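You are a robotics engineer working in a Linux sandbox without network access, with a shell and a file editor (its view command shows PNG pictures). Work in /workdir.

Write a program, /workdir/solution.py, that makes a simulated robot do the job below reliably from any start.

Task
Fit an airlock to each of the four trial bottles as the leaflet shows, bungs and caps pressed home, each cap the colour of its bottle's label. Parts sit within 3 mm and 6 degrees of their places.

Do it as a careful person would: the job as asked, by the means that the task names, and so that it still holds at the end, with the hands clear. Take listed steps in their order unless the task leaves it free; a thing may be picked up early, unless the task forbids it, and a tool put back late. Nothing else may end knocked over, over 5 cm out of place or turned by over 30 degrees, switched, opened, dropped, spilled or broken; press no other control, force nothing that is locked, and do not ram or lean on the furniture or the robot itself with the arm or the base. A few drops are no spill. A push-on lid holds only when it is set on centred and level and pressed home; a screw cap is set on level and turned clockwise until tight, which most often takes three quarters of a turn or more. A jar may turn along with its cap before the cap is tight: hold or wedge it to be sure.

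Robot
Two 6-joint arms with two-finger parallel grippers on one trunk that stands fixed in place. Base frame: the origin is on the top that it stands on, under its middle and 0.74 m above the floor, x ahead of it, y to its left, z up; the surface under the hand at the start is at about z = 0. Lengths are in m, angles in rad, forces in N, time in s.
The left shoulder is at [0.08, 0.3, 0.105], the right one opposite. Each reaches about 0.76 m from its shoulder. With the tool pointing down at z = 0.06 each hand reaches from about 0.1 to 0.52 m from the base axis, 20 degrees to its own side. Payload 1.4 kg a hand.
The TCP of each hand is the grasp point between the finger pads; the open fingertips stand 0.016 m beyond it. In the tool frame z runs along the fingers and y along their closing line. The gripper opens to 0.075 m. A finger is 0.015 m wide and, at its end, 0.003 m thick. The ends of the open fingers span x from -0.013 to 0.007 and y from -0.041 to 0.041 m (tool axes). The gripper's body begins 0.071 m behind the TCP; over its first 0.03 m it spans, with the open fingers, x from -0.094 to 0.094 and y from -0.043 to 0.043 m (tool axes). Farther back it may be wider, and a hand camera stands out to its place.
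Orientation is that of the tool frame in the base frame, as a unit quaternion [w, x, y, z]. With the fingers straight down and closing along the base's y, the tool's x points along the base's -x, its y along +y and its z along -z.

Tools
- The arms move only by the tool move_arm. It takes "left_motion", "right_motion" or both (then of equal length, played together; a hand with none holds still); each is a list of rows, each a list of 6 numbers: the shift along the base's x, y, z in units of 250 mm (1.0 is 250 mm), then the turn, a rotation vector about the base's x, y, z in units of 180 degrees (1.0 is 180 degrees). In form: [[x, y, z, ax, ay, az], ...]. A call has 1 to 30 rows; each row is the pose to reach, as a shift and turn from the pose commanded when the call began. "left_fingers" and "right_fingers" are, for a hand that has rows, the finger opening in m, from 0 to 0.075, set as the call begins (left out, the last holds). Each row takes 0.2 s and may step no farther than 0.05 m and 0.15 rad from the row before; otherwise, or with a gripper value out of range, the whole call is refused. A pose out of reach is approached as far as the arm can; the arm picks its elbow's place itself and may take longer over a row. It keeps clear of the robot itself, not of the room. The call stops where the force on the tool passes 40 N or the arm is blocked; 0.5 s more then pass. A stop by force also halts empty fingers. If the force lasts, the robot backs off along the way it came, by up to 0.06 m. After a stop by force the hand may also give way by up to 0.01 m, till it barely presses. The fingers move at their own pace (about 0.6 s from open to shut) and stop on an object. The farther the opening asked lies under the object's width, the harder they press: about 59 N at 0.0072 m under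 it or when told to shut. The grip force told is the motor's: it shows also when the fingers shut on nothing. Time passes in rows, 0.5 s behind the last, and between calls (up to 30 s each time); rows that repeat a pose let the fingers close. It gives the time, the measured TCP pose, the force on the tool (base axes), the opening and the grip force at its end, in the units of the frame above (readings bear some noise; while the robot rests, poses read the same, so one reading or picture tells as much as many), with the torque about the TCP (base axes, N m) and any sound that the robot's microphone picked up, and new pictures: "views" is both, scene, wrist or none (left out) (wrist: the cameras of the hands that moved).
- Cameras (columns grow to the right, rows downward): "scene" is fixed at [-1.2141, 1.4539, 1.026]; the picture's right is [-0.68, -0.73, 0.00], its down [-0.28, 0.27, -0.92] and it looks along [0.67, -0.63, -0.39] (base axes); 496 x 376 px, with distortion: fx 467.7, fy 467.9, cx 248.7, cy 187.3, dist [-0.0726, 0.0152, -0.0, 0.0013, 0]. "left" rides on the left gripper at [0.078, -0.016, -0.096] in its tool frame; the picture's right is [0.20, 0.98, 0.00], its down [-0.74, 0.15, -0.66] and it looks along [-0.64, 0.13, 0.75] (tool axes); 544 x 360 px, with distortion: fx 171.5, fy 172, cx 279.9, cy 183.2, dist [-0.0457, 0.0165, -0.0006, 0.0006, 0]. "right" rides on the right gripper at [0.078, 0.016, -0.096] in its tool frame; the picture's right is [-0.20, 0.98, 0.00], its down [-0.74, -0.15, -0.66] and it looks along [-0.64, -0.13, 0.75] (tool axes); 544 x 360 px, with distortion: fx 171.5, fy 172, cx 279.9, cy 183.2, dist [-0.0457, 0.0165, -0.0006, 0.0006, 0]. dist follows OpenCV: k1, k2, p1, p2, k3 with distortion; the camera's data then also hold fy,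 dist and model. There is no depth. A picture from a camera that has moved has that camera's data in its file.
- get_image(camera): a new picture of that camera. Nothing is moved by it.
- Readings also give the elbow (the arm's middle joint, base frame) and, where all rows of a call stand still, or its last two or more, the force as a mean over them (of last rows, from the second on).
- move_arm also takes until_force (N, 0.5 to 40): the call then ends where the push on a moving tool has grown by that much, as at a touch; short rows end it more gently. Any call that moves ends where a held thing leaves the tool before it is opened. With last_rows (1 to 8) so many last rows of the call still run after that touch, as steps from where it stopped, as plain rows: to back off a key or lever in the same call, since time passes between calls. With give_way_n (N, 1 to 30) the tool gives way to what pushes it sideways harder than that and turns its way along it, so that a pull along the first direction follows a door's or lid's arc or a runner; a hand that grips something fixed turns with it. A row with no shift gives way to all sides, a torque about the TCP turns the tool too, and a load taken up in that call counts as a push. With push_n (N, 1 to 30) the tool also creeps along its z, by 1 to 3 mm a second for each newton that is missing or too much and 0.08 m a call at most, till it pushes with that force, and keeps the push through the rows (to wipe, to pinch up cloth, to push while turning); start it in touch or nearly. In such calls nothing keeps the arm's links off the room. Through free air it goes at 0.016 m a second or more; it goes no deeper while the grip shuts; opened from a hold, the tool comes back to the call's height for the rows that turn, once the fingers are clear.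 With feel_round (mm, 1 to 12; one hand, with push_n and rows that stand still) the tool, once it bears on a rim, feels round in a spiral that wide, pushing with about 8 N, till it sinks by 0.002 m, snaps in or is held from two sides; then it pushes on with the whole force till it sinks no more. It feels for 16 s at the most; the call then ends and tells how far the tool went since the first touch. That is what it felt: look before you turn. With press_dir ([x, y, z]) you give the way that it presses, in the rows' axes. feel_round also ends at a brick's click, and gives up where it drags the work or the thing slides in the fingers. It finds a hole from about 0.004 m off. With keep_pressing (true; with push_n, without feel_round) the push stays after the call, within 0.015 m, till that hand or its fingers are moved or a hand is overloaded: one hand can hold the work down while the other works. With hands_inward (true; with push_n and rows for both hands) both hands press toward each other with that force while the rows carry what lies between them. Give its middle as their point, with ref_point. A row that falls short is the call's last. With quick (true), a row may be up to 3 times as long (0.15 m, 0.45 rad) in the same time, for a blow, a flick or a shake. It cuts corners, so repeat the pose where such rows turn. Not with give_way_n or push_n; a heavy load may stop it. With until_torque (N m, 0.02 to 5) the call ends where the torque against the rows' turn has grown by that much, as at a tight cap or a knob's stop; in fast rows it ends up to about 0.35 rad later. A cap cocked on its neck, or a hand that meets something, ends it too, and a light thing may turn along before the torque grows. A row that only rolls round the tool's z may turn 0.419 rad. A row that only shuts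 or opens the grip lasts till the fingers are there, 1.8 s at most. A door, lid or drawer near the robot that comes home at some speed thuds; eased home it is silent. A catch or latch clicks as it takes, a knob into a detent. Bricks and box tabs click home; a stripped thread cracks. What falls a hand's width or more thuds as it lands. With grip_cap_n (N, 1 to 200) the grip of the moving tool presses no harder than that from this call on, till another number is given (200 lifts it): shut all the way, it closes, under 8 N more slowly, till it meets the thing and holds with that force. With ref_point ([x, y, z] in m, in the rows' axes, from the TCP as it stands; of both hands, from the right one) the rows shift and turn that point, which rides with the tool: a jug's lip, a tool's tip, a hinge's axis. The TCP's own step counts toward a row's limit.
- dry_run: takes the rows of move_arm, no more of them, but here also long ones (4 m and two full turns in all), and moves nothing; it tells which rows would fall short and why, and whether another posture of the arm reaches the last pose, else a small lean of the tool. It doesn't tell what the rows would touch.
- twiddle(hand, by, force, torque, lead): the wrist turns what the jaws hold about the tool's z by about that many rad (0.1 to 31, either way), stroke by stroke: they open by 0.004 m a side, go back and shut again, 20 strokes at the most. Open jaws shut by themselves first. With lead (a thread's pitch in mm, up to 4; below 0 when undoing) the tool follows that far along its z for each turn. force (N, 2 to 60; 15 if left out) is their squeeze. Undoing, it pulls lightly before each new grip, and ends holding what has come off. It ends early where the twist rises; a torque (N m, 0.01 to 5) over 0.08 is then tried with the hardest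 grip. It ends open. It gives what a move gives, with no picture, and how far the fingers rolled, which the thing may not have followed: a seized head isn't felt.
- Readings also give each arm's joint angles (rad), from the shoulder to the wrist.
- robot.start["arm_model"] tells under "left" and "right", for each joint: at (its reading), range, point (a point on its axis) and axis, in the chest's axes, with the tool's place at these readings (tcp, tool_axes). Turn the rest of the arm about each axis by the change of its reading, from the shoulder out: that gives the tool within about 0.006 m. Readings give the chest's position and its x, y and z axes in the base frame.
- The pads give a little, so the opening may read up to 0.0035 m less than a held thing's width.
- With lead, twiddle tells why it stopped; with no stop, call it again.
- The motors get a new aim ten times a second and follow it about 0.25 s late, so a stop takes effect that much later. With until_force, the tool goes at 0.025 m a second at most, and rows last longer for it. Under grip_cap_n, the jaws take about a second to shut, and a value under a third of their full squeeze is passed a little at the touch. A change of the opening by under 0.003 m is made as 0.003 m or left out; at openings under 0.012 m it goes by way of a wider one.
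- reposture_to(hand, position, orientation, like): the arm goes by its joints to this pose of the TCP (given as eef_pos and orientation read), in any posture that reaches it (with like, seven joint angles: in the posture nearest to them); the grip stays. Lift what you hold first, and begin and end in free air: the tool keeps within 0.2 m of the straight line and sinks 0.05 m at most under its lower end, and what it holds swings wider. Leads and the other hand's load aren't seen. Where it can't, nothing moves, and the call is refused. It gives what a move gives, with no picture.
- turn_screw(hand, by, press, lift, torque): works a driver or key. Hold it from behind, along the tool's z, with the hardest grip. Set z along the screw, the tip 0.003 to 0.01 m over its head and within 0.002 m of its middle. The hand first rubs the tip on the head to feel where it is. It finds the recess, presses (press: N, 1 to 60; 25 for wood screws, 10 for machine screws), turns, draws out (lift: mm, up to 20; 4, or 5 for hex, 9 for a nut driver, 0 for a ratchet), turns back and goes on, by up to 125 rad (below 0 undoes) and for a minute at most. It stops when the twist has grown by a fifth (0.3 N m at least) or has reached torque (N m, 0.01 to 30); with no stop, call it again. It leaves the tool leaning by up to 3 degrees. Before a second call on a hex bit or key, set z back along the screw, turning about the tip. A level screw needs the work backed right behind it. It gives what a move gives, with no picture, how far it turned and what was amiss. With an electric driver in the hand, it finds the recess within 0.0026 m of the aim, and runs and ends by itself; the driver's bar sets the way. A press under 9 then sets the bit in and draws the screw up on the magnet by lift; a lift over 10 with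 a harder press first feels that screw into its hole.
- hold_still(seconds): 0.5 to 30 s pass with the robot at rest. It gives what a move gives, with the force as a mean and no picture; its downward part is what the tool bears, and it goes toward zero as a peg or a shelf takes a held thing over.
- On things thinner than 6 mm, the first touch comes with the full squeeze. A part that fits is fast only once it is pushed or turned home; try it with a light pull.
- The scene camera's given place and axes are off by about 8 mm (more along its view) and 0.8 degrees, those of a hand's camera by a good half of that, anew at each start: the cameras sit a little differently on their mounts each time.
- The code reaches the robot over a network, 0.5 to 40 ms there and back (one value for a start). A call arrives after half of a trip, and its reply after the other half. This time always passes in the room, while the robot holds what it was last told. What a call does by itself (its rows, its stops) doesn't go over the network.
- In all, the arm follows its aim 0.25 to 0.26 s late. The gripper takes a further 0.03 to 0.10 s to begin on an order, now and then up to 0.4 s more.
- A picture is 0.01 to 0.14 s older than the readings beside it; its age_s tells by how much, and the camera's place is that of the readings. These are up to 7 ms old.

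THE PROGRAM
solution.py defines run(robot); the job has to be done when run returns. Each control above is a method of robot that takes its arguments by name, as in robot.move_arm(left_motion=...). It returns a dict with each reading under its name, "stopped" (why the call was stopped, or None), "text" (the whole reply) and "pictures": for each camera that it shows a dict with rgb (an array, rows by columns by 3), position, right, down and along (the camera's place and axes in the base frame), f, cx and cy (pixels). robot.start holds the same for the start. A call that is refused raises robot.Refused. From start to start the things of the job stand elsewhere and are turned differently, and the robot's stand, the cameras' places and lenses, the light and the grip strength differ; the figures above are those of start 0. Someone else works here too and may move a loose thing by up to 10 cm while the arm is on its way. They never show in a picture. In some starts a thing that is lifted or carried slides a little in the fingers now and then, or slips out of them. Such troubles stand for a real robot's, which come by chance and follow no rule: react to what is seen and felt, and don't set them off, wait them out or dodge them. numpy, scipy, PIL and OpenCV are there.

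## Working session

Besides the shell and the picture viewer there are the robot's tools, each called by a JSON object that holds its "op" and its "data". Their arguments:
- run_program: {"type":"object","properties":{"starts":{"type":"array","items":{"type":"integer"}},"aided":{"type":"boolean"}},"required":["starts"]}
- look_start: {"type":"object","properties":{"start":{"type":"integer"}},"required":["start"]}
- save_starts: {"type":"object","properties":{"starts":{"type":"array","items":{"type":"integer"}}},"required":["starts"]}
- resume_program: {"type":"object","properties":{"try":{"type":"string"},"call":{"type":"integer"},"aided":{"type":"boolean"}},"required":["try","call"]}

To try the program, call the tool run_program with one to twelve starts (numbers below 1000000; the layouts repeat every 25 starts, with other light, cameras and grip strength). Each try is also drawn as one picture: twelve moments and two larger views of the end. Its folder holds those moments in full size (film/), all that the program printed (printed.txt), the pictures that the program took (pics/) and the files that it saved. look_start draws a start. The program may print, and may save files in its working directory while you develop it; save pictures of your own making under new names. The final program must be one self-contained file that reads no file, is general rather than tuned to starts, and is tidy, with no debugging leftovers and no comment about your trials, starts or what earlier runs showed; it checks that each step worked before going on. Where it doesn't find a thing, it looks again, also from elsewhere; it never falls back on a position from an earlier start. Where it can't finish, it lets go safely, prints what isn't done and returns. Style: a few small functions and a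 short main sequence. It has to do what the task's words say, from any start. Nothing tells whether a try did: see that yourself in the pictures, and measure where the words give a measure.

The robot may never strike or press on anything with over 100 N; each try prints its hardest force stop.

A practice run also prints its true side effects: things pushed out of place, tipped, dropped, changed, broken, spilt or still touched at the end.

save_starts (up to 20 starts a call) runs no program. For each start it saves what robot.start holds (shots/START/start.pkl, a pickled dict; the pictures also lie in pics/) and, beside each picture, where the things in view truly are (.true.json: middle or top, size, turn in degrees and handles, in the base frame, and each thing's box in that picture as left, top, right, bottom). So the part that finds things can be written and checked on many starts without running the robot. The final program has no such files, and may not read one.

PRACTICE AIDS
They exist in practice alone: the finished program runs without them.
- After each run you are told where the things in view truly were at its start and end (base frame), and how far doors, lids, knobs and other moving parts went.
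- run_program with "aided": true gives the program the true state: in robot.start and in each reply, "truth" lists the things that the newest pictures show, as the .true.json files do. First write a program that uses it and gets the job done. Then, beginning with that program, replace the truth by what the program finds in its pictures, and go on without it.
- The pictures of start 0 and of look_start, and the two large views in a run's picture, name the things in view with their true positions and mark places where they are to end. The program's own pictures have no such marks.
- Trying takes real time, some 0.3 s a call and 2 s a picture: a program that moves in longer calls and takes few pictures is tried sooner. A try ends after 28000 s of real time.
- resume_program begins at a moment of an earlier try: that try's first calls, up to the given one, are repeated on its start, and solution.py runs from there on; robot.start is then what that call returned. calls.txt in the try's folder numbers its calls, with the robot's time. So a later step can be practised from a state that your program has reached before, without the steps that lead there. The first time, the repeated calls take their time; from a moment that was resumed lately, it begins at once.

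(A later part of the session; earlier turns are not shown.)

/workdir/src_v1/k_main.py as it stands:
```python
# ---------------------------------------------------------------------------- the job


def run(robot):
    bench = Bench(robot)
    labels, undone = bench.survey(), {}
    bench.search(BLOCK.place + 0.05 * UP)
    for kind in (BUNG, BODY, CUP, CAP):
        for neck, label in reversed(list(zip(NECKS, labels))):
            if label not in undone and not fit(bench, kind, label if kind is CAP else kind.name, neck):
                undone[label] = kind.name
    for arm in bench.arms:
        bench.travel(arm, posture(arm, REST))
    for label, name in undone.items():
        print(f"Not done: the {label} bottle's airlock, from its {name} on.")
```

```bash
cd /workdir; cat src/f_routes.py src/g_survey.py src/h_grasps.py src/i_bench.py
```

```text
# ---------------------------------------------------------------------------- routes


def free_lines(arm, starts, ends, scene, margins):
    """Which straight lines in joint space keep their distance; it may be less at their two ends."""
    starts, ends = np.broadcast_arrays(starts, ends)
    span = np.abs(ends - starts) @ [0.45, 0.45, 0.35, 0.25, 0.18, 0.12]
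    share = np.linspace(0, 1, int(span.max() / 0.025) + 3)
    along = span[:, None] * share
    needed = np.minimum(margins[0] + 0.08 * along, margins[1] + 0.08 * (span[:, None] - along)).clip(None, 0.018)
    joints = starts[:, None] + share[:, None] * (ends - starts)[:, None]
    slack = joint_slack(joints)
    within = slack >= np.minimum(slack[:, :1], slack[:, -1:]).clip(None, 0.1) - 0.05
    return (within & (arm.clearance(joints, scene) >= needed)).all(1)


def route(arm, goal, scene):
    """Joint angles to pass on the way to the goal, found among random stops in between; none if it is barred."""
    start = arm.joints
    first, last = arm.clearance(np.array([start, goal]), scene) - 0.002
    if free_lines(arm, start[None], goal, scene, (first, last))[0]:
        return [goal]
    for spread in (0.2, 0.35, 0.6):
        stops = start + RANDOM.uniform(0, 1, (300, 1)) * (goal - start) + RANDOM.normal(0, spread, (300, 6))
        stops = stops.clip(JOINT_LOW + 0.12, JOINT_HIGH - 0.12)
        stops = stops[(arm.clearance(stops, scene) > 0.025) & (joint_slack(stops) > 0.11)]
        stops = stops[np.argsort(length(stops - start) + length(stops - goal))[:60]]
        if not len(stops):
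            continue
        early = free_lines(arm, start, stops, scene, (first, 1))
        late = free_lines(arm, stops, goal, scene, (1, last))
        if (early & late).any():
            return [stops[np.argmax(early & late)], goal]
        for stop in stops[early][:8] if late.any() else []:
            joined = free_lines(arm, stop, stops[late][:12], scene, (1, 1))
            if joined.any():
                return [stop, stops[late][np.argmax(joined)], goal]
    return []


def follow(arm, stops):
    if not stops:
        raise Trouble(f"there is no free way for the {arm.side} arm")
    for joints in stops:
        if np.abs(joints - arm.joints).max() > 0.02:
            arm.swing(joints)
# ---------------------------------------------------------------------------- the first look round

# Poses of the left hand (x, y, z in the base frame, yaw and pitch in degrees); the right hand mirrors them.
SURVEY = [(0.46, 0.36, 0.19, 20, 20), (0.37, 0.40, 0.16, 120, -20), (0.44, 0.17, 0.19, 100, -25),
          (0.39, 0.18, 0.19, -40, 40), (0.35, 0.32, 0.16, -110, -30), (0.32, 0.39, 0.15, -80, -30),
          (0.16, 0.14, 0.20, -80, 35), (0.17, 0.15, 0.18, -10, 20), (0.25, 0.30, 0.17, -30, 15),
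          (0.18, 0.43, 0.15, 20, 10)]
REST = (0.22, 0.42, 0.27, 25, 40)
UNSEEN = [Thing(box(1, 1, -0.2, 0.1) + box(0.07, 0.23, 0, 0.15, x=0.27) + box(0.2, 1, 0, 1, x=0.78), np.eye(4))]


def posture(arm, pose):
    x, y, z, yaw, pitch = np.array(pose) * ([1, -1, 1, -1, 1] if arm.side == "right" else 1)
    return joints_for(frame([x, y, z] - arm.foot, hand_rotation(*np.radians([yaw, pitch]))))


def look_round(arm):
    """Pictures from all survey poses, on ways that are safe wherever the board lies."""
    scene, views = Scene(UNSEEN), []
    arm.swing(joints_for(frame(arm.reading[:3, 3] + 0.05 * UP, turn([0, -0.15, 0]) @ arm.reading[:3, :3])),
              fingers=WIDE_OPEN)
    for pose in [*SURVEY, REST]:
        with suppress(Trouble):
            follow(arm, route(arm, posture(arm, pose), scene))
        views.append(arm.look())
    return views
# ---------------------------------------------------------------------------- choosing grasps

YAWS = np.radians(np.arange(-180, 180, 10))
PITCHES = np.radians([*range(-140, -60, 10), *range(-60, 60, 5), *range(60, 141, 10)])
LIFT, ROOM = 0.04, 0.006
FINGERTIP = np.array([[0.007, 0, 0.013], [-0.006, 0, 0.013]])


def grasps(kind):
    """Tool poses in the part's frame, by grip, hold and yaw about its axis, and how good each hold is."""
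    pitch, depth = (a.ravel() for a in np.meshgrid(PITCHES, [0.003, 0.007, 0.01]))
    pinch = np.c_[np.full_like(depth, -0.001), 0 * depth, depth]
    down = np.c_[np.sin(pitch), 0 * pitch, np.cos(pitch)]
    height = kind.grips[:, :1] + dot(FINGERTIP[:, None] - pinch, down).max(0)
    poses = frame(height[..., None, None] * UP, hand_rotation(YAWS, pitch[:, None])) @ frame(-pinch)[:, None]
    liking = (1 - (depth / 0.014) ** 3) * (1 - 0.2 * np.abs(np.abs(pitch) - 0.5))
    return poses, liking * 0.85 ** np.arange(len(kind.grips))[:, None]


def comfort(arm, tools, radius, scene, force=0):
    """From 0 to 1: how far the arm is from its limits and from other things, at each pose and above it."""
    joints = arm.model.joints(shifted(tools[..., None, :, :], np.linspace(0, LIFT, 3)[:, None] * UP))
    ease = arm.readiness(joints).min(-1) * ramp(np.abs(tools[..., 2, 1]), 0.8, 0)
    able = ease > 0
    if able.any():
        pressing = arm.bent(joints[able, 0], tools[able, :3, 3], force)
        centres, radii = arm.balls(joints[able], 2 * (radius + ROOM))
        gaps = scene.gaps(centres, radii)
        room = ramp((gaps / np.clip(0.5 * radii, 0.002, 0.012)).min((1, 2)), 0.2, 1.2) * (0.7 + 10 * gaps.mean((1, 2)))
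        ease[able] *= room * ramp(joint_slack(pressing), -0.15, 0.05)
    return ease


class Stop:
    """A pose for a part, with the comfort of each arm's grasps there."""

    def __init__(self, bench, part, pose, force=0, without=None):
        self.part, self.pose, (self.grasps, self.liking) = part, pose, grasps(part.kind)
        scene = Scene(bench.things(part, without))
        self.ease = np.array([[comfort(arm, tools, radius, scene, force)
                               for tools, radius in zip(pose @ self.grasps, part.kind.grips[:, 1])]
                              for arm in bench.arms])


class Move:
    """The best way for either arm to bring a part from one stop to another."""

    def __init__(self, bench, start, end):
        merits = np.sqrt(start.ease.max(-1) * end.ease.max(-1)) * start.liking
        side, grip, hold = np.unravel_index(merits.argmax(), merits.shape)
        self.merit, self.arm, self.part, self.goal = merits.max(), bench.arms[side], start.part, end.pose
        self.grasp = start.grasps[grip, hold, start.ease[side, grip, hold].argmax()]
        self.radius = start.part.kind.grips[grip, 1]


def best_of(moves):
    return max(moves, key=lambda move: move.merit)


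def spare_poses(bench, part, away_from=None):
    """Ways to lay the part down, or to stand it up, at a few roomy and level spots near it."""
    spots = np.mgrid[-0.25:0.13:0.015, -0.48:0.46:0.015, 0:1].reshape(3, -1).T
    spots[:, 2], level = ground_height(spots), turn(YAWS[::4, None] * UP)[:, 0]
    spots = spots[np.ptp(ground_height(spots[:, None] + (part.kind.half_length + 0.015) * level), axis=1) == 0]
    scene, chosen = Scene([thing for thing in bench.things(part) if thing not in (MAT, TABLE)]), []
    merit = 2 * scene.gaps(spots, part.kind.half_length + 0.02) + scene.gaps(spots + 0.09 * UP, 0.06)
    merit -= 0.05 * length(spots - part.place) + (length(spots - away_from.place) < 0.18 if away_from else 0)
    for _ in range(3):
        chosen.append(spots[merit.argmax()])
        merit[length(spots - chosen[-1]) < 0.1] = -1
    axes = np.vstack([level] * (part.kind is not CAP) + [UP] * (part.kind is not BODY))
    return resting(part.kind, frame_along(np.array(chosen)[:, None], axes).reshape(-1, 4, 4))


def detour(bench, part, end=None, away_from=None):
    """The best move to a spare pose, such that the part can go on from there to the end."""
    start, moves = Stop(bench, part, part.pose), []
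    for stop in (Stop(bench, part, pose) for pose in spare_poses(bench, part, away_from)):
        moves.append(Move(bench, start, stop))
        moves[-1].merit *= 0.05 + 0.7 * (Move(bench, stop, end).merit if end else 0)
    return best_of(moves)


def clearing(bench, part):
    """Moves that take a neighbour away from the part, rated by how much easier that makes it to get at."""
    for neighbour in [other for other in bench.loose if 0 < length(other.place - part.place) < 0.15]:
        move = detour(bench, neighbour, away_from=part)
        move.merit *= 0.1 + Stop(bench, part, part.pose, without=neighbour).ease.max()
        yield move


def plan(bench, parts, goal):
    """Move one of the parts to the goal; failing that, to where it is easier to take, or clear its neighbour."""
    end = Stop(bench, parts[0], goal, parts[0].kind.push)
    move = best_of(Move(bench, Stop(bench, part, part.pose), end) for part in parts)
    if move.merit < 0.35:
        move = best_of([move] + [detour(bench, part, end) for part in parts])
    if move.merit < 0.02:
        move = best_of([move, *clearing(bench, move.part)])
    if not move.merit:
        raise Trouble("neither hand can get at the part")
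    return move
# ---------------------------------------------------------------------------- the bench

SEARCH_PLACES = [np.array([x, y, 0.02]) for x in (-0.19, 0.08) for y in (-0.42, -0.26, -0.09, 0.09, 0.26, 0.42)]
ROUND_ABOUT = 0.012 * np.vstack([np.zeros(3), np.eye(3), -np.eye(3)])


class Bench:
    """What is known of the arms, the furniture and the parts."""

    def __init__(self, robot):
        self.arms = left, right = Arm(robot, "left"), Arm(robot, "right")
        left.other, right.other = right, left
        self.fixtures, self.loose, self.fitted, self.not_there = list(FURNITURE), [], [], []

    def survey(self):
        """Calibrate both arms and find the parts. Returns the colours of the labels."""
        views = [view for arm in self.arms for view in self.take_bearings(arm)]
        self.fixtures.append(find_leaflet(views, Scene(FURNITURE)))
        for _ in range(2):
            self.find_missing(views)
        return read_labels(views, Scene(FURNITURE))[0]

    def take_bearings(self, arm):
        views, scene = look_round(arm), Scene(FURNITURE)
        arm.model.find_board(views)
        arm.model.fit(views, [MAT, RACK, BLOCK], scene, [28, 22, 16, 12], keep=False)
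        arm.model.fit(views, LANDMARKS, scene, [9, 6, 4, 3, 2, 2])
        arm.table_colour = table_colour(views, scene)
        for view in views:
            view.table_colour = arm.table_colour
        foot = arm.model.foot[:3, 3] * [1, 1, 0]
        self.fixtures.append(Thing(cone(0, 0.15, 0.055) + box(0.045, 0.105, 0, 0.025), frame(foot)))
        self.fixtures.append(Thing(cone(0, 0.9, 0.04), frame(foot - arm.foot)))
        return views

    def things(self, *but):
        """All that stands on the table."""
        return self.fixtures + [part for part in self.loose + self.fitted if part not in but]

    def around(self, arm, *but):
        """All that an arm has to keep clear of."""
        return self.things(*but) + [arm.other.as_thing()]

    def landmarks(self):
        return LANDMARKS + [part for part in self.fitted if part.kind is BUNG]

    def missing(self):
        wanted = list(ALL_PARTS)
        for part in self.loose + self.fitted + [arm.load for arm in self.arms if arm.load]:
            wanted.remove((part.kind, part.colour))
        return wanted

    def find_missing(self, views):
        found = find_parts(self.missing(), views, self.fixtures, self.loose + self.fitted + self.not_there)
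        for part in found:
            if part.kind is CUP:
                part.sure = turn_closed_end_up(part, views, Scene(self.things())) > 0.6
            if part.kind is CAP:
                part.pose = frame_along(part.place, part.axis * np.sign(part.axis[2]))
        self.loose += found

    def search(self, near):
        """Look over the table, from a place outward, until no part is missing."""
        views = []
        for place in [near] + sorted(SEARCH_PLACES, key=lambda place: length(place - near)):
            if not self.missing():
                return
            views += self.look_at(place, UP, 0.22)
            if len(views) > 1:
                self.find_missing(views)
        self.not_there = []

    def go(self, arm, joints):
        """Bring the arm to these joint angles, after the other arm has made way if it must."""
        line = np.linspace(arm.joints, joints, 12)[1:]
        crowded = arm.clearance(line, Scene([arm.other.as_thing()])).min() < 0.015
        stops = [] if crowded else route(arm, joints, Scene(self.around(arm)))
        if not stops:
            self.park(arm.other)
        follow(arm, stops or route(arm, joints, Scene(self.around(arm))))

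    def park(self, arm):
        follow(arm, route(arm, posture(arm, REST), Scene(self.around(arm))))

    def back_off(self, arm):
        """Draw the hand out straight: upward with a load, else on the line that gets it clear soonest."""
        tool, share = arm.tool, np.linspace(0, 1, 5)[:, None]
        ways = np.vstack([UP] if arm.load else [share * UP - (1 - share) * tool[:3, 2], tool[:3, 0], tool[:3, 0] + UP])
        lines = shifted(tool, unit(ways)[:, None] * np.arange(0, 0.08, 0.005)[:, None])
        joints = arm.model.joints(lines)
        room = arm.clearance(np.nan_to_num(joints), Scene(self.around(arm)))
        room = np.where(joint_slack(joints) > 0, room.clip(None, 0.014), -0.02)
        best = np.argmax(room.sum(1) + 10 * room[:, 1:9].min(1))
        if room[best].argmax():
            arm.glide(lines[best, room[best].argmax()])

    def look(self, arm):
        view = arm.look()
        held = [part for each in self.arms for part in each.held()]
        arm.model.fit([view], self.landmarks(), Scene(self.around(arm) + held), [4, 3, 2, 2])
        return view

    def viewpoint(self, arm, place, axis, distance, subject):
        """A merit and joint angles for a clear view of a place, slanting down and about along the axis."""
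        ways, rolls = unit(RANDOM.normal(0, 1, (8000, 3)) + UP), RANDOM.uniform(-np.pi, np.pi, (8000, 1))
        cameras = frame_along(place + ways * distance * RANDOM.uniform(0.9, 1.7, (8000, 1)), -ways)
        cameras[:, :3, :3] @= turn(rolls * UP) @ turn([-0.45, 0, 0])
        joints = np.vstack([arm.joints, arm.model.joints(cameras @ inverse(arm.model.mount))])
        joints = joints[arm.readiness(joints) > 0.5]
        cameras = arm.model.camera(joints)
        sight, travel = cameras[:, :3, 3] - place, length(joints - arm.joints)
        aside = unit(carry(inverse(cameras), place[None])[:, 0]) - [0, -0.435, 0.9]
        merit = (ramp(length(aside * [0.5, 1, 1]), 0.22, 0.12)
                 * ramp(np.abs(unit(sight) @ axis), 0.1, 0.75) * ramp(np.abs(unit(sight)[:, 2] - 0.6), 0.6, 0.15)
                 * ramp(np.abs(length(sight) - distance), 0.35, 0.02) * ramp(travel, 12, 0))
        best, screens = np.argsort(-merit)[:600], Scene(self.around(arm, subject))
        scene = Scene(self.around(arm) + [Thing(arm.other.as_thing().shape, frame(-LIFT * UP))])
        merit = merit[best] * ramp(arm.clearance(joints[best], scene), 0.02, 0.03)
        merit *= np.mean([~screens.hides(point, cameras[best, :3, 3]) for point in place + ROUND_ABOUT], 0) ** 2
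        return merit.max(), joints[best[merit.argmax()]]

    def look_at(self, place, axis, distance, subject=None):
        """A picture of a place by the nearer empty hand that can get a good one, if any can."""
        for arm in sorted(self.arms * 2, key=lambda arm: length(arm.model.foot[:3, 3] - place)):
            merit, joints = (0, None) if arm.load else self.viewpoint(arm, place, axis, distance, subject)
            if merit > 0.04:
                with suppress(Trouble):
                    follow(arm, route(arm, joints, Scene(self.around(arm))))
                    return [self.look(arm)]
        return []
```

```bash
cd /workdir; cat src/j_skills.py src/k_main.py; cat dev/trace.py dev/tail_log.py; tail -40 runs/022_start121/printed.txt | grep -A1 solution.py | cut -c1-160
```

```text
# ---------------------------------------------------------------------------- taking and putting down

SLIDE = np.array([0.004, 0.0008, 0.004, 0.02, 0.15, 0.02])      # how a part may lie off in the fingers
STRAY = np.repeat([0.003, 0.012], 3)                            # how a hand may be off in an odd posture
HOPS = np.vstack([np.zeros(3), 0.003 * turn(np.radians([0, 180, 60, 240, 120, 300])[:, None] * UP)[:, 0]])
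JIGGLE = np.array([[0.005 * np.cos(0.8 * i) * (i < 10), 0.005 * np.sin(0.8 * i) * (i < 10), -0.002 * min(i, 4)]
                   for i in range(12)])


def without_spin(old, new):
    """The new pose of a round part, turned about its axis to lie nearest to the old one."""
    angle = np.arccos(np.clip(old[:3, 2] @ new[:3, 2], -1, 1))
    return nudged(old, np.r_[new[:3, 3] - old[:3, 3], angle * unit(np.cross(old[:3, 2], new[:3, 2]))])


def look_closely(bench, part, view):
    """Measure a loose part anew. Returns whether it lies just where it was thought to."""
    old, others = part.pose, bench.things(part)
    slides = RANDOM.normal(0, 1, (8, 100, 6)) * [[[0.005, 0.005, 0, tilt, tilt, 0.15]] for tilt in [0, 0.2] * 4]
    if refine(part, nudged(old, slides), [view], Scene(others)) > 0.36:
        snap_to_edges(part, view, others)
    elif refine(part, nudged(old, slides), [view] + bench.look_at(old[:3, 3], UP, 0.16, part), Scene(others)) < 0.27:
        bench.loose.remove(part)
        bench.not_there.append(Thing(part.shape, old))
        raise Trouble(f"the {part.kind.name} is not where it was seen", part.place)
    part.pose = without_spin(old, part.pose)
    return length(part.place - old[:3, 3]) < 0.006 and part.axis @ old[:3, 2] > 0.985


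def find_closed_end(bench, cup):
    for view in bench.look_at(cup.place, cup.axis, 0.15, cup):
        look_closely(bench, cup, view)
        turn_closed_end_up(cup, [view], Scene(bench.things(cup)))
    cup.sure = True


def take(bench, move):
    """Pick the part up. Returns False, with nothing touched, if a close look calls for a new plan."""
    arm, part = move.arm, move.part
    if not part.sure:
        return find_closed_end(bench, part)
    above = arm.model.joints(shifted(part.pose @ move.grasp, LIFT * UP))
    arm.set_fingers(2 * (move.radius + ROOM))
    bench.go(arm, above)
    if not look_closely(bench, part, bench.look(arm)):
        return False
    tool = part.pose @ move.grasp
    if length(arm.joints - above) > 0.15:
        bench.go(arm, above)
    arm.glide(shifted(tool, 0.004 * UP))
    if arm.tool[2, 3] > tool[2, 3] + 0.012:
        bench.loose.remove(part)
        raise Trouble("the fingers came down on something", part.place)
    arm.settle(tool, tolerance=0.001)
    bench.loose.remove(part)
    arm.grab(part, move.radius)
    arm.glide(shifted(arm.tool, LIFT * UP))
    return True


def easiest(bench, arm, goals, force=0):
    """Of these goals for the held part, each turned any way about its axis, the easiest to reach."""
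    goals = (goals[..., None, :, :] @ frame(np.zeros(3), turn(YAWS[:, None] * UP))).reshape(-1, 4, 4)
    ease = comfort(arm, goals @ inverse(arm.grip), arm.radius, Scene(bench.things()), force)
    if not ease.any():
        raise Trouble(f"the {arm.load.kind.name} lies badly in the fingers")
    return goals[ease.argmax()]


def let_go(bench, arm, pose, parts):
    arm.set_fingers(2 * arm.radius + 1.5 * ROOM)
    arm.load.pose = pose
    parts.append(arm.load)
    arm.load = None
    arm.glide(shifted(arm.tool, 0.015 * UP))
    bench.back_off(arm)


def set_down(bench, arm, goals):
    goal = easiest(bench, arm, goals)
    bench.go(arm, arm.tool_joints(shifted(goal, LIFT * UP)))
    arm.glide(goal @ inverse(arm.grip), pace=0.008)
    let_go(bench, arm, goal, bench.loose)


# ---------------------------------------------------------------------------- fitting


def rough_grip(arm, views):
    """The grip that fits the views best, should the part have slid or swivelled between the fingers."""
    slides = np.mgrid[-2:2.1:0.33, 0:1, -2:2.1:0.33, 0:1, -3:3.1:0.3, 0:1].reshape(6, -1).T
    grips = nudged(arm.grip, slides * SLIDE)
    scores = edge_match(arm.load, arm.tool @ grips, views)
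    return grips[np.argmax(scores - 0.025 * length(slides))]


def find_in_hand(bench, arm, views):
    """Measure the grip, together with how far each camera strays from where it is thought to be.

    The first view is the holding hand's. Returns the motion from where that hand is thought to be to where it is.
    """
    part, axes, pick = arm.load, np.kron(np.eye(2), arm.tool[:3, :3]), np.eye(len(views) + 1)
    views[0].pose = arm.tool @ arm.model.mount
    for view in views[1:]:
        arm.blank_out(view)
    part.pose = arm.tool @ rough_grip(arm, views)
    poses, pivot, state = np.array([each.pose for each in [part] + views]), frame(part.place), np.zeros((len(pick), 6))
    trust = block_diag(axes @ np.diag(SLIDE ** -2) @ axes.T, *[np.diag(STRAY ** -2)] * len(views))
    for reach in (6, 4, 3, 2, 2):
        scene, weight, pull = Scene(bench.things() + [part]), trust, -trust @ state.ravel()
        for view, own in zip(views, pick[1:]):
            for things, mix in ((bench.landmarks(), -own), ([part], pick[0] + pick[1] - own)):
                more = softened(*edge_evidence(view, things, scene, reach, pivot[:3, 3]), PLAY / 2)
                weight, pull = weight + np.kron(np.outer(mix, mix), more[0]), pull + np.kron(mix, more[1])
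        state += np.linalg.solve(weight, pull).reshape(-1, 6)
        slid, *strays = nudged(pivot, state) @ inverse(pivot)
        for each, pose in zip([part] + views, ([strays[0] @ slid] + strays) @ poses):
            each.pose = pose
    arm.grip = without_spin(arm.grip, inverse(arm.tool) @ slid @ poses[0])
    return strays[0]


def line_up(bench, arm, goal):
    """Hold the part over the goal and look at it with both hands. Returns the goal as this arm has to aim for it."""
    kind, tip = arm.load.kind, np.array([0, 0, -arm.load.kind.half_length, 1])
    for _ in range(4):
        goal, old = easiest(bench, arm, goal, kind.push), arm.grip
        bench.go(arm, arm.tool_joints(shifted(goal, (kind.entry + 0.018) * UP)))
        from_aside = bench.look_at((arm.tool @ old @ tip)[:3], arm.tool[:3, 1], 0.15)
        stray = find_in_hand(bench, arm, [bench.look(arm)] + from_aside)
        if length((arm.grip - old) @ tip) < 0.006 and arm.grip[:3, 2] @ old[:3, 2] > 0.995:
            return inverse(stray) @ goal
    raise Trouble(f"the {kind.name} does not lie still in the fingers")


def slide_in(arm, goal):
    """Lower the part to the goal, jiggling it where it sticks. If it stands on a rim, lift it and return False."""
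    kind, tool = arm.load.kind, goal @ inverse(arm.grip)
    arm.settle(shifted(tool, (kind.entry + 0.004) * UP), carry(arm.grip, -kind.half_length * UP[None])[0])
    first = shifted(arm.tool, (tool[2, 3] + max(kind.entry - 0.014, 0.001) - arm.tool[2, 3]) * UP)
    for aim, allowed in ((first, kind.entry - 0.006), (shifted(tool, 0.001 * UP), 0.007)):
        arm.glide(aim, pace=0.006)
        if arm.held()[0].place[2] > goal[2, 3] + allowed:
            arm.move(shifted(arm.aim, JIGGLE))
        if arm.held()[0].place[2] > goal[2, 3] + allowed:
            arm.glide(shifted(tool, (kind.entry + 0.012) * UP))
            return False
    return True


def press_home(arm):
    """Press ever harder until a push fit snaps. Returns whether the part is home."""
    kind, joints = arm.load.kind, joints_for(arm.aim)
    point = (arm.model.tool(joints) @ arm.grip)[:3, 3]
    for force in np.arange(10, 1.4 * kind.push, 5):
        if "snap" in arm.heard or not arm.press(joints, point, force):
            break
    arm.press(joints, point, 0)
    return "snap" in arm.heard or kind in (BODY, CUP)


def grip_anew(arm, goal):
    """Take a fresh hold of a part that stands in its seat, with the fingertips well above the seat's rim."""
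    part, arm.load = arm.load, None
    arm.set_fingers(2 * arm.radius + ROOM)
    part.pose = goal
    rise = goal[2, 3] + part.kind.grips[0, 0] + 0.001 - carry(arm.tool, FINGERTIP)[:, 2].min()
    arm.settle(shifted(arm.tool, rise * UP), tolerance=0.001)
    arm.grab(part, arm.radius)


def insert(bench, arm, goal):
    for hops in (HOPS[:1], HOPS, 1.5 * HOPS):
        aim, arm.heard = line_up(bench, arm, goal), ""
        if any(slide_in(arm, shifted(aim, hop)) for hop in hops):
            if not press_home(arm):
                grip_anew(arm, aim)
            if "snap" in arm.heard or arm.load.kind in (BODY, CUP) or press_home(arm):
                return let_go(bench, arm, goal, bench.fitted)
            bench.back_off(arm)
    raise Trouble(f"the {arm.load.kind.name} does not go home")


def empty_hands(bench):
    """Get both hands clear and empty. Returns where a part has slipped out, if one has."""
    lost = None
    for arm in bench.arms:
        if arm.load and not arm.holds():
            lost = arm.held()[0].place * [1, 1, 0] + 0.045 * UP
            arm.set_fingers(2 * (arm.radius + ROOM))
            arm.load = None
        bench.back_off(arm)
    for arm in bench.arms:
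        if arm.load:
            bench.park(arm.other)
            set_down(bench, arm, spare_poses(bench, arm.held()[0]))
    return lost


def fit(bench, kind, colour, neck):
    """Fit one part at a neck, trying again after any trouble. Returns whether it is done."""
    goal, near = frame(neck + kind.seat * UP), None
    for _ in range(12):
        try:
            if near is not None:
                lost = empty_hands(bench)
                bench.search(near if lost is None else lost)
            parts, near = [part for part in bench.loose if part.colour == colour], None
            if not parts:
                raise Trouble(f"no {kind.name} is in sight")
            move = plan(bench, parts, goal)
            if take(bench, move):
                if move.goal is goal:
                    insert(bench, move.arm, goal)
                    return True
                set_down(bench, move.arm, move.goal)
        except Trouble as trouble:
            print(trouble)
            near = trouble.place
    return False
# ---------------------------------------------------------------------------- the job


def clear_off(bench):
    """Put down whatever is still held and take both hands away."""
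    for arm in bench.arms * 3:
        with suppress(Trouble):
            empty_hands(bench)
            bench.park(arm)


def run(robot):
    bench = Bench(robot)
    labels, undone = bench.survey(), {}
    bench.search(BLOCK.place + 0.05 * UP)
    for kind in (BUNG, BODY, CUP, CAP):
        for neck, label in reversed(list(zip(NECKS, labels))):
            if label not in undone and not fit(bench, kind, label if kind is CAP else kind.name, neck):
                undone[label] = kind.name
    clear_off(bench)
    for label, name in undone.items():
        print(f"Not done: the {label} bottle's airlock, from its {name} on.")


# ---- dev tracing (not part of the final program)
import traceback
def wrap(name,after=None,before=None,owner=None):
    f=getattr(owner,name) if owner else globals()[name]
    def g(*a,**k):
        if before: before(*a,**k)
        r=f(*a,**k)
        if after: after(r,*a,**k)
        return r
    setattr(owner,name,g) if owner else globals().__setitem__(name,g)
LOG=[]; G={}
def note(*a):
    r=G['robot']; LOG.append(f"c{r.n} t{r.last['time']:.0f} "+' '.join(map(str,a)))
def tn(part): return true_near(G['bench'],part) or ''
wrap('__init__',lambda r,b,robot:G.update(bench=b),owner=Bench)
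wrap('__init__',lambda r,t,what,*a:note('TROUBLE',what),owner=Trouble)
wrap('plan',lambda m,b,parts,goal:note('plan',m.arm.side,m.part.colour,m.part.place*1000,f'tilt {np.degrees(np.arccos(m.part.axis[2].clip(-1,1))):.0f} pitch {np.degrees(np.arctan2(-m.grasp[2,0],-m.grasp[2,2])):.0f} merit {m.merit:.2f}','goal' if m.goal is goal else f'DETOUR {m.goal[:3,3]*1000}'))
wrap('refine',lambda r,*a,**k:G.update(score=r))
wrap('look_closely',lambda r,b,p,v:note('  close',r,f"{G['score']:.2f}",tn(p)),lambda b,p,v:G.update(old=p.pose))
wrap('turn_closed_end_up',lambda r,p,*a:note('  end',f'{r:.2f}',p.place*1000,p.axis))
wrap('grab',lambda r,a,*_:note('  grab',f'w {a.opening*1000:.1f} g {gripf(a):.0f}'),owner=Arm)
wrap('viewpoint',lambda r,b,a,place,axis,d,sj:note('  view',a.side,f'{r[0]:.2f}',(a.model.camera(r[1])[:3,3]-place)*1000,f'dq {length(r[1]-a.joints):.1f}') if not a.load else 0,owner=Bench)
def _fih(r,b,a,v):
    note('  hand',len(v),(step_between(G['grip'],a.grip)*SC)[[0,1,2,4]],tn(a.load))
    G.setdefault('hands',[]).append(dict(n=G['robot'].n,kind=a.load.kind.name,colour=a.load.colour,tool=a.tool,old=G['grip'],new=a.grip,side=a.side,opening=a.opening,mount=a.model.mount,fitted=[(p.kind.name,p.pose) for p in b.fitted],cams=[a.side,a.other.side,a.other.side],views=[(x.pose,x.joints,x.table_colour) for x in v],truth=G['robot'].truth,origin=board_origin(b)))
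wrap('find_in_hand',_fih,lambda b,a,v:G.update(grip=a.grip))
wrap('glide',lambda r,a,*_,**k:G.setdefault('gl',[]).append(a.load and (a.held()[0].place,force(a)[2])),owner=Arm)
wrap('slide_in',lambda r,a,goal:note('  slide',r,*[f'{(p-goal[:3,3])*1000}/{f:.0f}' for p,f in G['gl'][:None if r else -1]]),lambda *a:G.update(gl=[]))
wrap('grip_anew',lambda r,*a:note('  REGRIP'))
wrap('press',lambda r,a,j,p,f:G.setdefault('pr',[]).append(f"{f:.0f}:{a.held()[0].place[2]*1000:.0f}/{force(a)[2]:.0f}"),owner=Arm)
wrap('press_home',lambda r,a:note('  press',r,a.heard,*G.pop('pr',[])))
wrap('find_missing',lambda r,b,v:note('  missing',len(v),[c for k,c in b.missing()]),owner=Bench)
def _fit(r,b,kind,colour,neck):
    note('FIT',colour,r)
    if CHECKPOINTS: checkpoint(b,G['labels'])
wrap('fit',_fit)
def _sv(r,b):
    G['labels']=r; note('labels',r)
    if CHECKPOINTS: checkpoint(b,r)
wrap('survey',_sv,owner=Bench)
CHECKPOINTS=True; RESUME=None; _print=print; print=lambda *a:0
_run=run
def run(robot):
    G['robot']=robot=Logged(robot); t0=time.process_time()
    try:
        if RESUME:
            bench,labels=restore(robot,*RESUME); G.update(bench=bench,labels=labels); _fit0=fit; done=[len(bench.fitted)]
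            def fit1(*a):
                done[0]-=1; return done[0]>=0 or _fit0(*a)
            bench.survey=lambda:labels
            globals().update(Bench=lambda r:bench,fit=fit1)
        _run(robot)
    except Exception: note(traceback.format_exc()[-900:]); _print(LOG[-1][-300:])
    finally:
        open('trace.txt','w').write('\n'.join(LOG)); pickle.dump(G.get('hands'),open('hands.pkl','wb')); robot.save()
        _print(f"calls {robot.n} time {robot.last['time']:.0f} cpu {time.process_time()-t0:.0f} fitted {len(G['bench'].fitted)}")


import pickle, time, os, glob
np.set_printoptions(precision=1,suppress=True,linewidth=190)
SC=np.r_[[1000]*3,[57.3]*3]
LIMIT=1100
class Logged:
    def __init__(s,robot):
        s.robot=robot; s.start=robot.start; s.Refused=robot.Refused; s.log=[('start',{},robot.start)]; s.last=robot.start; s.truth=robot.start.get('truth',[]); s.base=0
    def __getattr__(s,name):
        def call(**kw):
            if s.n>LIMIT: raise RuntimeError('call limit')
            r=getattr(s.robot,name)(**kw); s.log.append((name,kw,r))
            if 'time' in r: s.last=r
            if r.get('truth'): s.truth=r['truth']
            return r
        return call
    @property
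    def n(s): return s.base+len(s.log)-1
    def save(s): pickle.dump(s.log,open('log.pkl','wb'))
class _P(pickle.Pickler):
    def persistent_id(s,o):
        if isinstance(o,Logged): return 'robot'
        if isinstance(o,type) and globals().get(o.__name__) is o: return o.__name__
        if isinstance(o,Kind): return o.name.upper()
        if isinstance(o,Thing):
            for k in ('MAT','TABLE','BLOCK','RACK'):
                if o is globals()[k]: return k
        if isinstance(o,np.ndarray) and o.dtype==np.float32 and o.shape==(360,544): return 'map'
def checkpoint(bench,extra=None):
    robot=bench.arms[0].robot; state={k:v for k,v in bench.__dict__.items() if k!='survey'}
    _P(open(f'cp{robot.n}.pkl','wb')).dump((state,extra))
def restore(robot,run,n):
    class U(pickle.Unpickler):
        def persistent_load(s,k): return robot if k=='robot' else None if k=='map' else globals()[k]
    state,extra=U(open(f'/workdir/runs/{run}/cp{n}.pkl','rb')).load(); bench=Bench.__new__(Bench); bench.__dict__=state
    if robot is not None: robot.base=n
    for a,o in zip(bench.arms,bench.arms[::-1]): a.other=o; a.__dict__.setdefault('shunned',[np.full(6,9.)])
    return bench,extra
def board_origin(bench):
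    a=bench.arms[0]; m=a.foot-a.model.foot[:3,3]
    return np.array([min((.305,.355),key=lambda x:abs(x-m[0])),min((-.05,0,.05),key=lambda y:abs(y-m[1])),0])
def true_near(bench,part):
    "error (mm) of the part's place against the newest truth, true tilt, own tilt"
    T=[t for t in bench.arms[0].robot.truth if t['name'].endswith(part.kind.name)]
    if not T: return None
    o=board_origin(bench); t=min(T,key=lambda t:length(np.array(t['centre'])-o-part.place))
    return f"err {(part.place+o-t['centre'])*1000} tilt {np.degrees(np.arccos(part.axis[2].clip(-1,1))):.1f}/{t['tilt']} true {(np.array(t['centre'])-o)*1000}"
def force(arm): r=arm.robot.last; return np.array(r[arm.side+'_wrist_force'])
def gripf(arm): return arm.robot.last[arm.side+'_gripper_force']
```

```bash
cd /workdir; grep -v "view \|grab\|press" runs/022_start121/trace.txt | cut -c1-190 | sed -n '28,200p' | grep -v "^  \|^$" | head -90
```

```text
c154 t291 plan left bung [65.  90.  25.3] tilt 90 pitch 90 merit 0.76 goal
c159 t306   close True 0.68 err [ 0.7 -0.3  0.1] tilt 87.8/90 true [63. 89. 25.]
c169 t329   hand 2 [-1.1  0.5  1.8 -2. ] err [-0.4 -0.   1.2] tilt 2.5/3 true [-58. 122. 180.]
c176 t339   slide True [0.5 0.5 2. ]/2 [0.4 0.  1.9]/1
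c182 t349 FIT bung True
c182 t349 plan left body [  6.5 391.9  46. ] tilt 0 pitch 40 merit 0.95 goal
c188 t365   close True 0.47 err [ 1.6 -0.4  0.1] tilt 0.2/0 true [  7. 392.  46.]
c197 t385   hand 2 [ 1.  -0.4 -1.7 -0.8] err [-0.6 -1.2  0.2] tilt 1.0/0 true [ -59. -119.  226.]
c203 t395   slide True [ 1.1  0.4 16.7]/1 [ 0.8 -0.1  0.7]/-0
c208 t403 FIT body True
c208 t403 plan left body [105.5 393.6  46. ] tilt 0 pitch 30 merit 0.98 goal
c212 t412   close True 0.44 err [1.7 0.4 0.1] tilt 0.3/0 true [105. 393.  46.]
c224 t434   hand 2 [ 0.3  0.  -1.4 -1.7] err [-0.   0.8  0.2] tilt 2.2/0 true [-60. -41. 229.]
c231 t446   slide True [ 0.8 -0.3 11.2]/1 [ 0.2 -0.3  2.3]/1
c236 t453 FIT body True
c236 t453 plan left body [-101.3  268.5   25.8] tilt 90 pitch 70 merit 0.79 goal
c240 t462   close True 0.65 err [ 0.3  1.  -0.2] tilt 89.9/90 true [-101.  268.   26.]
c249 t480   hand 2 [ 1.  -0.1 -1.9  0.9] err [-1.6 -0.5  0.8] tilt 0.5/1 true [-59.  40. 227.]
c252 t485   slide True [ 0.   0.2 12.6]/1 [-0.9 -0.1  3.1]/1
c257 t494 FIT body True
c257 t494 plan left body [203.5 312.1  16.8] tilt 90 pitch 90 merit 0.68 goal
c261 t502   close True 0.43 err [-0.4  2.6 -0.2] tilt 90.0/90 true [199. 311.  17.]
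c271 t523   hand 2 [-0.2 -0.2 -2.3 -1.6] err [-0.9 -1.1  1.8] tilt 1.3/0 true [-62. 122. 225.]
c276 t532   slide True [ 0.2 -0.5 12.2]/0 [-0.3 -1.1  2.6]/1
c281 t540 FIT body True
c281 t540 plan right cup [  90.3 -219.4   28. ] tilt 0 pitch 45 merit 0.93 goal
c285 t548   close True 0.55 err [ 1.2 -1.8 -0. ] tilt 0.0/0 true [  90. -220.   28.]
c294 t566   hand 2 [ 0.3  0.3 -2.2 -2.4] err [-0.8 -2.1 -0. ] tilt 3.0/1 true [ -59. -120.  266.]
c299 t574   slide True [-0.1 -0.3  1.7]/1 [0.2 0.3 0.5]/1
c303 t579 FIT cup True
c303 t579 plan left cup [-138.6 -199.5   28. ] tilt 0 pitch 55 merit 0.82 goal
c309 t592   close True 0.54 err [-1.2 -1.8  0. ] tilt 0.1/0 true [-137. -201.   28.]
c319 t612   hand 2 [-0.9 -0.  -2.5 -0.1] err [-0.4 -0.3  0.6] tilt 0.4/1 true [-59. -38. 270.]
c325 t621   slide True [-0.8 -0.1  3.4]/0 [-0.3 -0.1  3. ]/1
c329 t626 FIT cup True
c329 t626 plan right cup [  46.8 -405.8   10.6] tilt 91 pitch 90 merit 0.57 goal
c332 t632   close True 0.76 err [ 0.6 -2.2  0.7] tilt 90.8/89 true [  47. -405.   10.]
c332 t632   end 0.18 [  47.6 -407.2   10.7] [-0.  1. -0.]
c332 t632 plan right cup [  47.6 -407.2   10.7] tilt 91 pitch 80 merit 0.66 goal
c336 t641   close True 0.78 err [ 0.1 -0.7  0.7] tilt 91.0/89 true [  47. -405.   10.]
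c348 t672   hand 2 [ 0.4  0.1 -0.5 -0.3] err [-0.2  0.7  2.3] tilt 0.9/179 true [-60.  38. 264.]
c351 t677   slide True [0.5 0.1 0.9]/-1 [-0.5 -0.   0.8]/1
c355 t681 FIT cup True
c355 t681 plan right cup [ 192.3 -385.4   10.7] tilt 91 pitch -80 merit 0.41 DETOUR [ 125. -420.   11.]
c358 t693   close True 0.80 err [ 2.7 -2.   0.6] tilt 90.8/89 true [ 191. -385.   10.]
c358 t693   end 0.08 [ 193.7 -387.    10.6] [-1.   0.3 -0. ]
c358 t693 plan right cup [ 193.7 -387.    10.6] tilt 91 pitch -80 merit 0.41 DETOUR [ 125. -420.   11.]
c362 t703   close True 0.81 err [ 0.7 -2.3  0.7] tilt 90.9/89 true [ 191. -385.   10.]
c371 t720 plan right cup [ 125. -420.   11.] tilt 90 pitch 60 merit 0.76 goal
c375 t730   close False 0.76 err [-1.2 -4.1  0.7] tilt 90.9/89 true [ 117. -416.   10.]
c375 t730 plan right cup [ 115.8 -420.1   10.7] tilt 91 pitch 60 merit 0.76 goal
c378 t732   close True 0.74 err [-0.6 -3.3  0.7] tilt 90.9/89 true [ 117. -416.   10.]
c389 t761   hand 2 [ 0.7  0.1 -1.9  0.6] err [-0.  -1.1  0.2] tilt 1.0/179 true [-62. 119. 269.]
c395 t770   slide True [ 0.1 -0.4  0.1]/0 [-0.1 -0.3 -0.4]/1
c399 t774 FIT cup True
c399 t774 plan right blue [ -91.6 -257.2   16.6] tilt 0 pitch 40 merit 0.91 goal
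c404 t785   close True 0.85 err [-0.7 -1.8 -0.4] tilt 0.2/0 true [ -91. -257.   17.]
c413 t801   hand 2 [-0.6  0.3 -0.9 -0.3] err [ 0.5 -0.3 -0.3] tilt 0.7/0 true [ -60. -122.  255.]
c418 t809   slide True [0.2 0.  2. ]/1 [1.2 0.3 1.7]/2
c424 t818 FIT blue True
c424 t818 plan right green [ 142.1 -262.1   16.5] tilt 0 pitch 35 merit 0.94 goal
c428 t825   close True 0.85 err [ 0.3 -3.  -0.5] tilt 0.0/0 true [ 143. -261.   17.]
c440 t853   hand 2 [-1.7  0.2  0.4  2.5] err [ 0.1 -1.  -0.3] tilt 2.0/0 true [-59. -39. 254.]
c448 t869   slide False [ 2.6  1.4 10.2]/5
c453 t874   hand 2 [-1.1  0.2  0.4  6. ] err [0.4 0.  0.3] tilt 5.5/6 true [-63. -40. 257.]
c458 t880   hand 2 [ 0.1  0.1 -0.1  0.1] err [-0.5 -0.4  0.4] tilt 0.5/1 true [-61. -39. 254.]
c463 t888   slide True [-2.  -0.1  3.8]/-0 [0.2 0.9 1.6]/2
c469 t897 FIT green True
c469 t897 plan right yellow [ 110.6 -328.8   16.5] tilt 0 pitch 35 merit 0.94 goal
c473 t905   close True 0.85 err [ 0.9 -1.5 -0.5] tilt 0.1/0 true [ 110. -328.   17.]
c483 t929   hand 2 [-1.3  0.3  1.3  1.8] err [ 1.1  0.9 -0.8] tilt 1.8/2 true [-52.  40. 259.]
c491 t945   slide True [-2.3  6.2 14.1]/11 [ 4.2  8.5 -5. ]/4
c501 t963 TROUBLE the fingers did not get the cap
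c508 t978   missing 2 []
c508 t978 TROUBLE neither hand can get at the part
c508 t978 ts), Scene(self.around(arm)))
numpy.linalg.LinAlgError: Singular matrix
```

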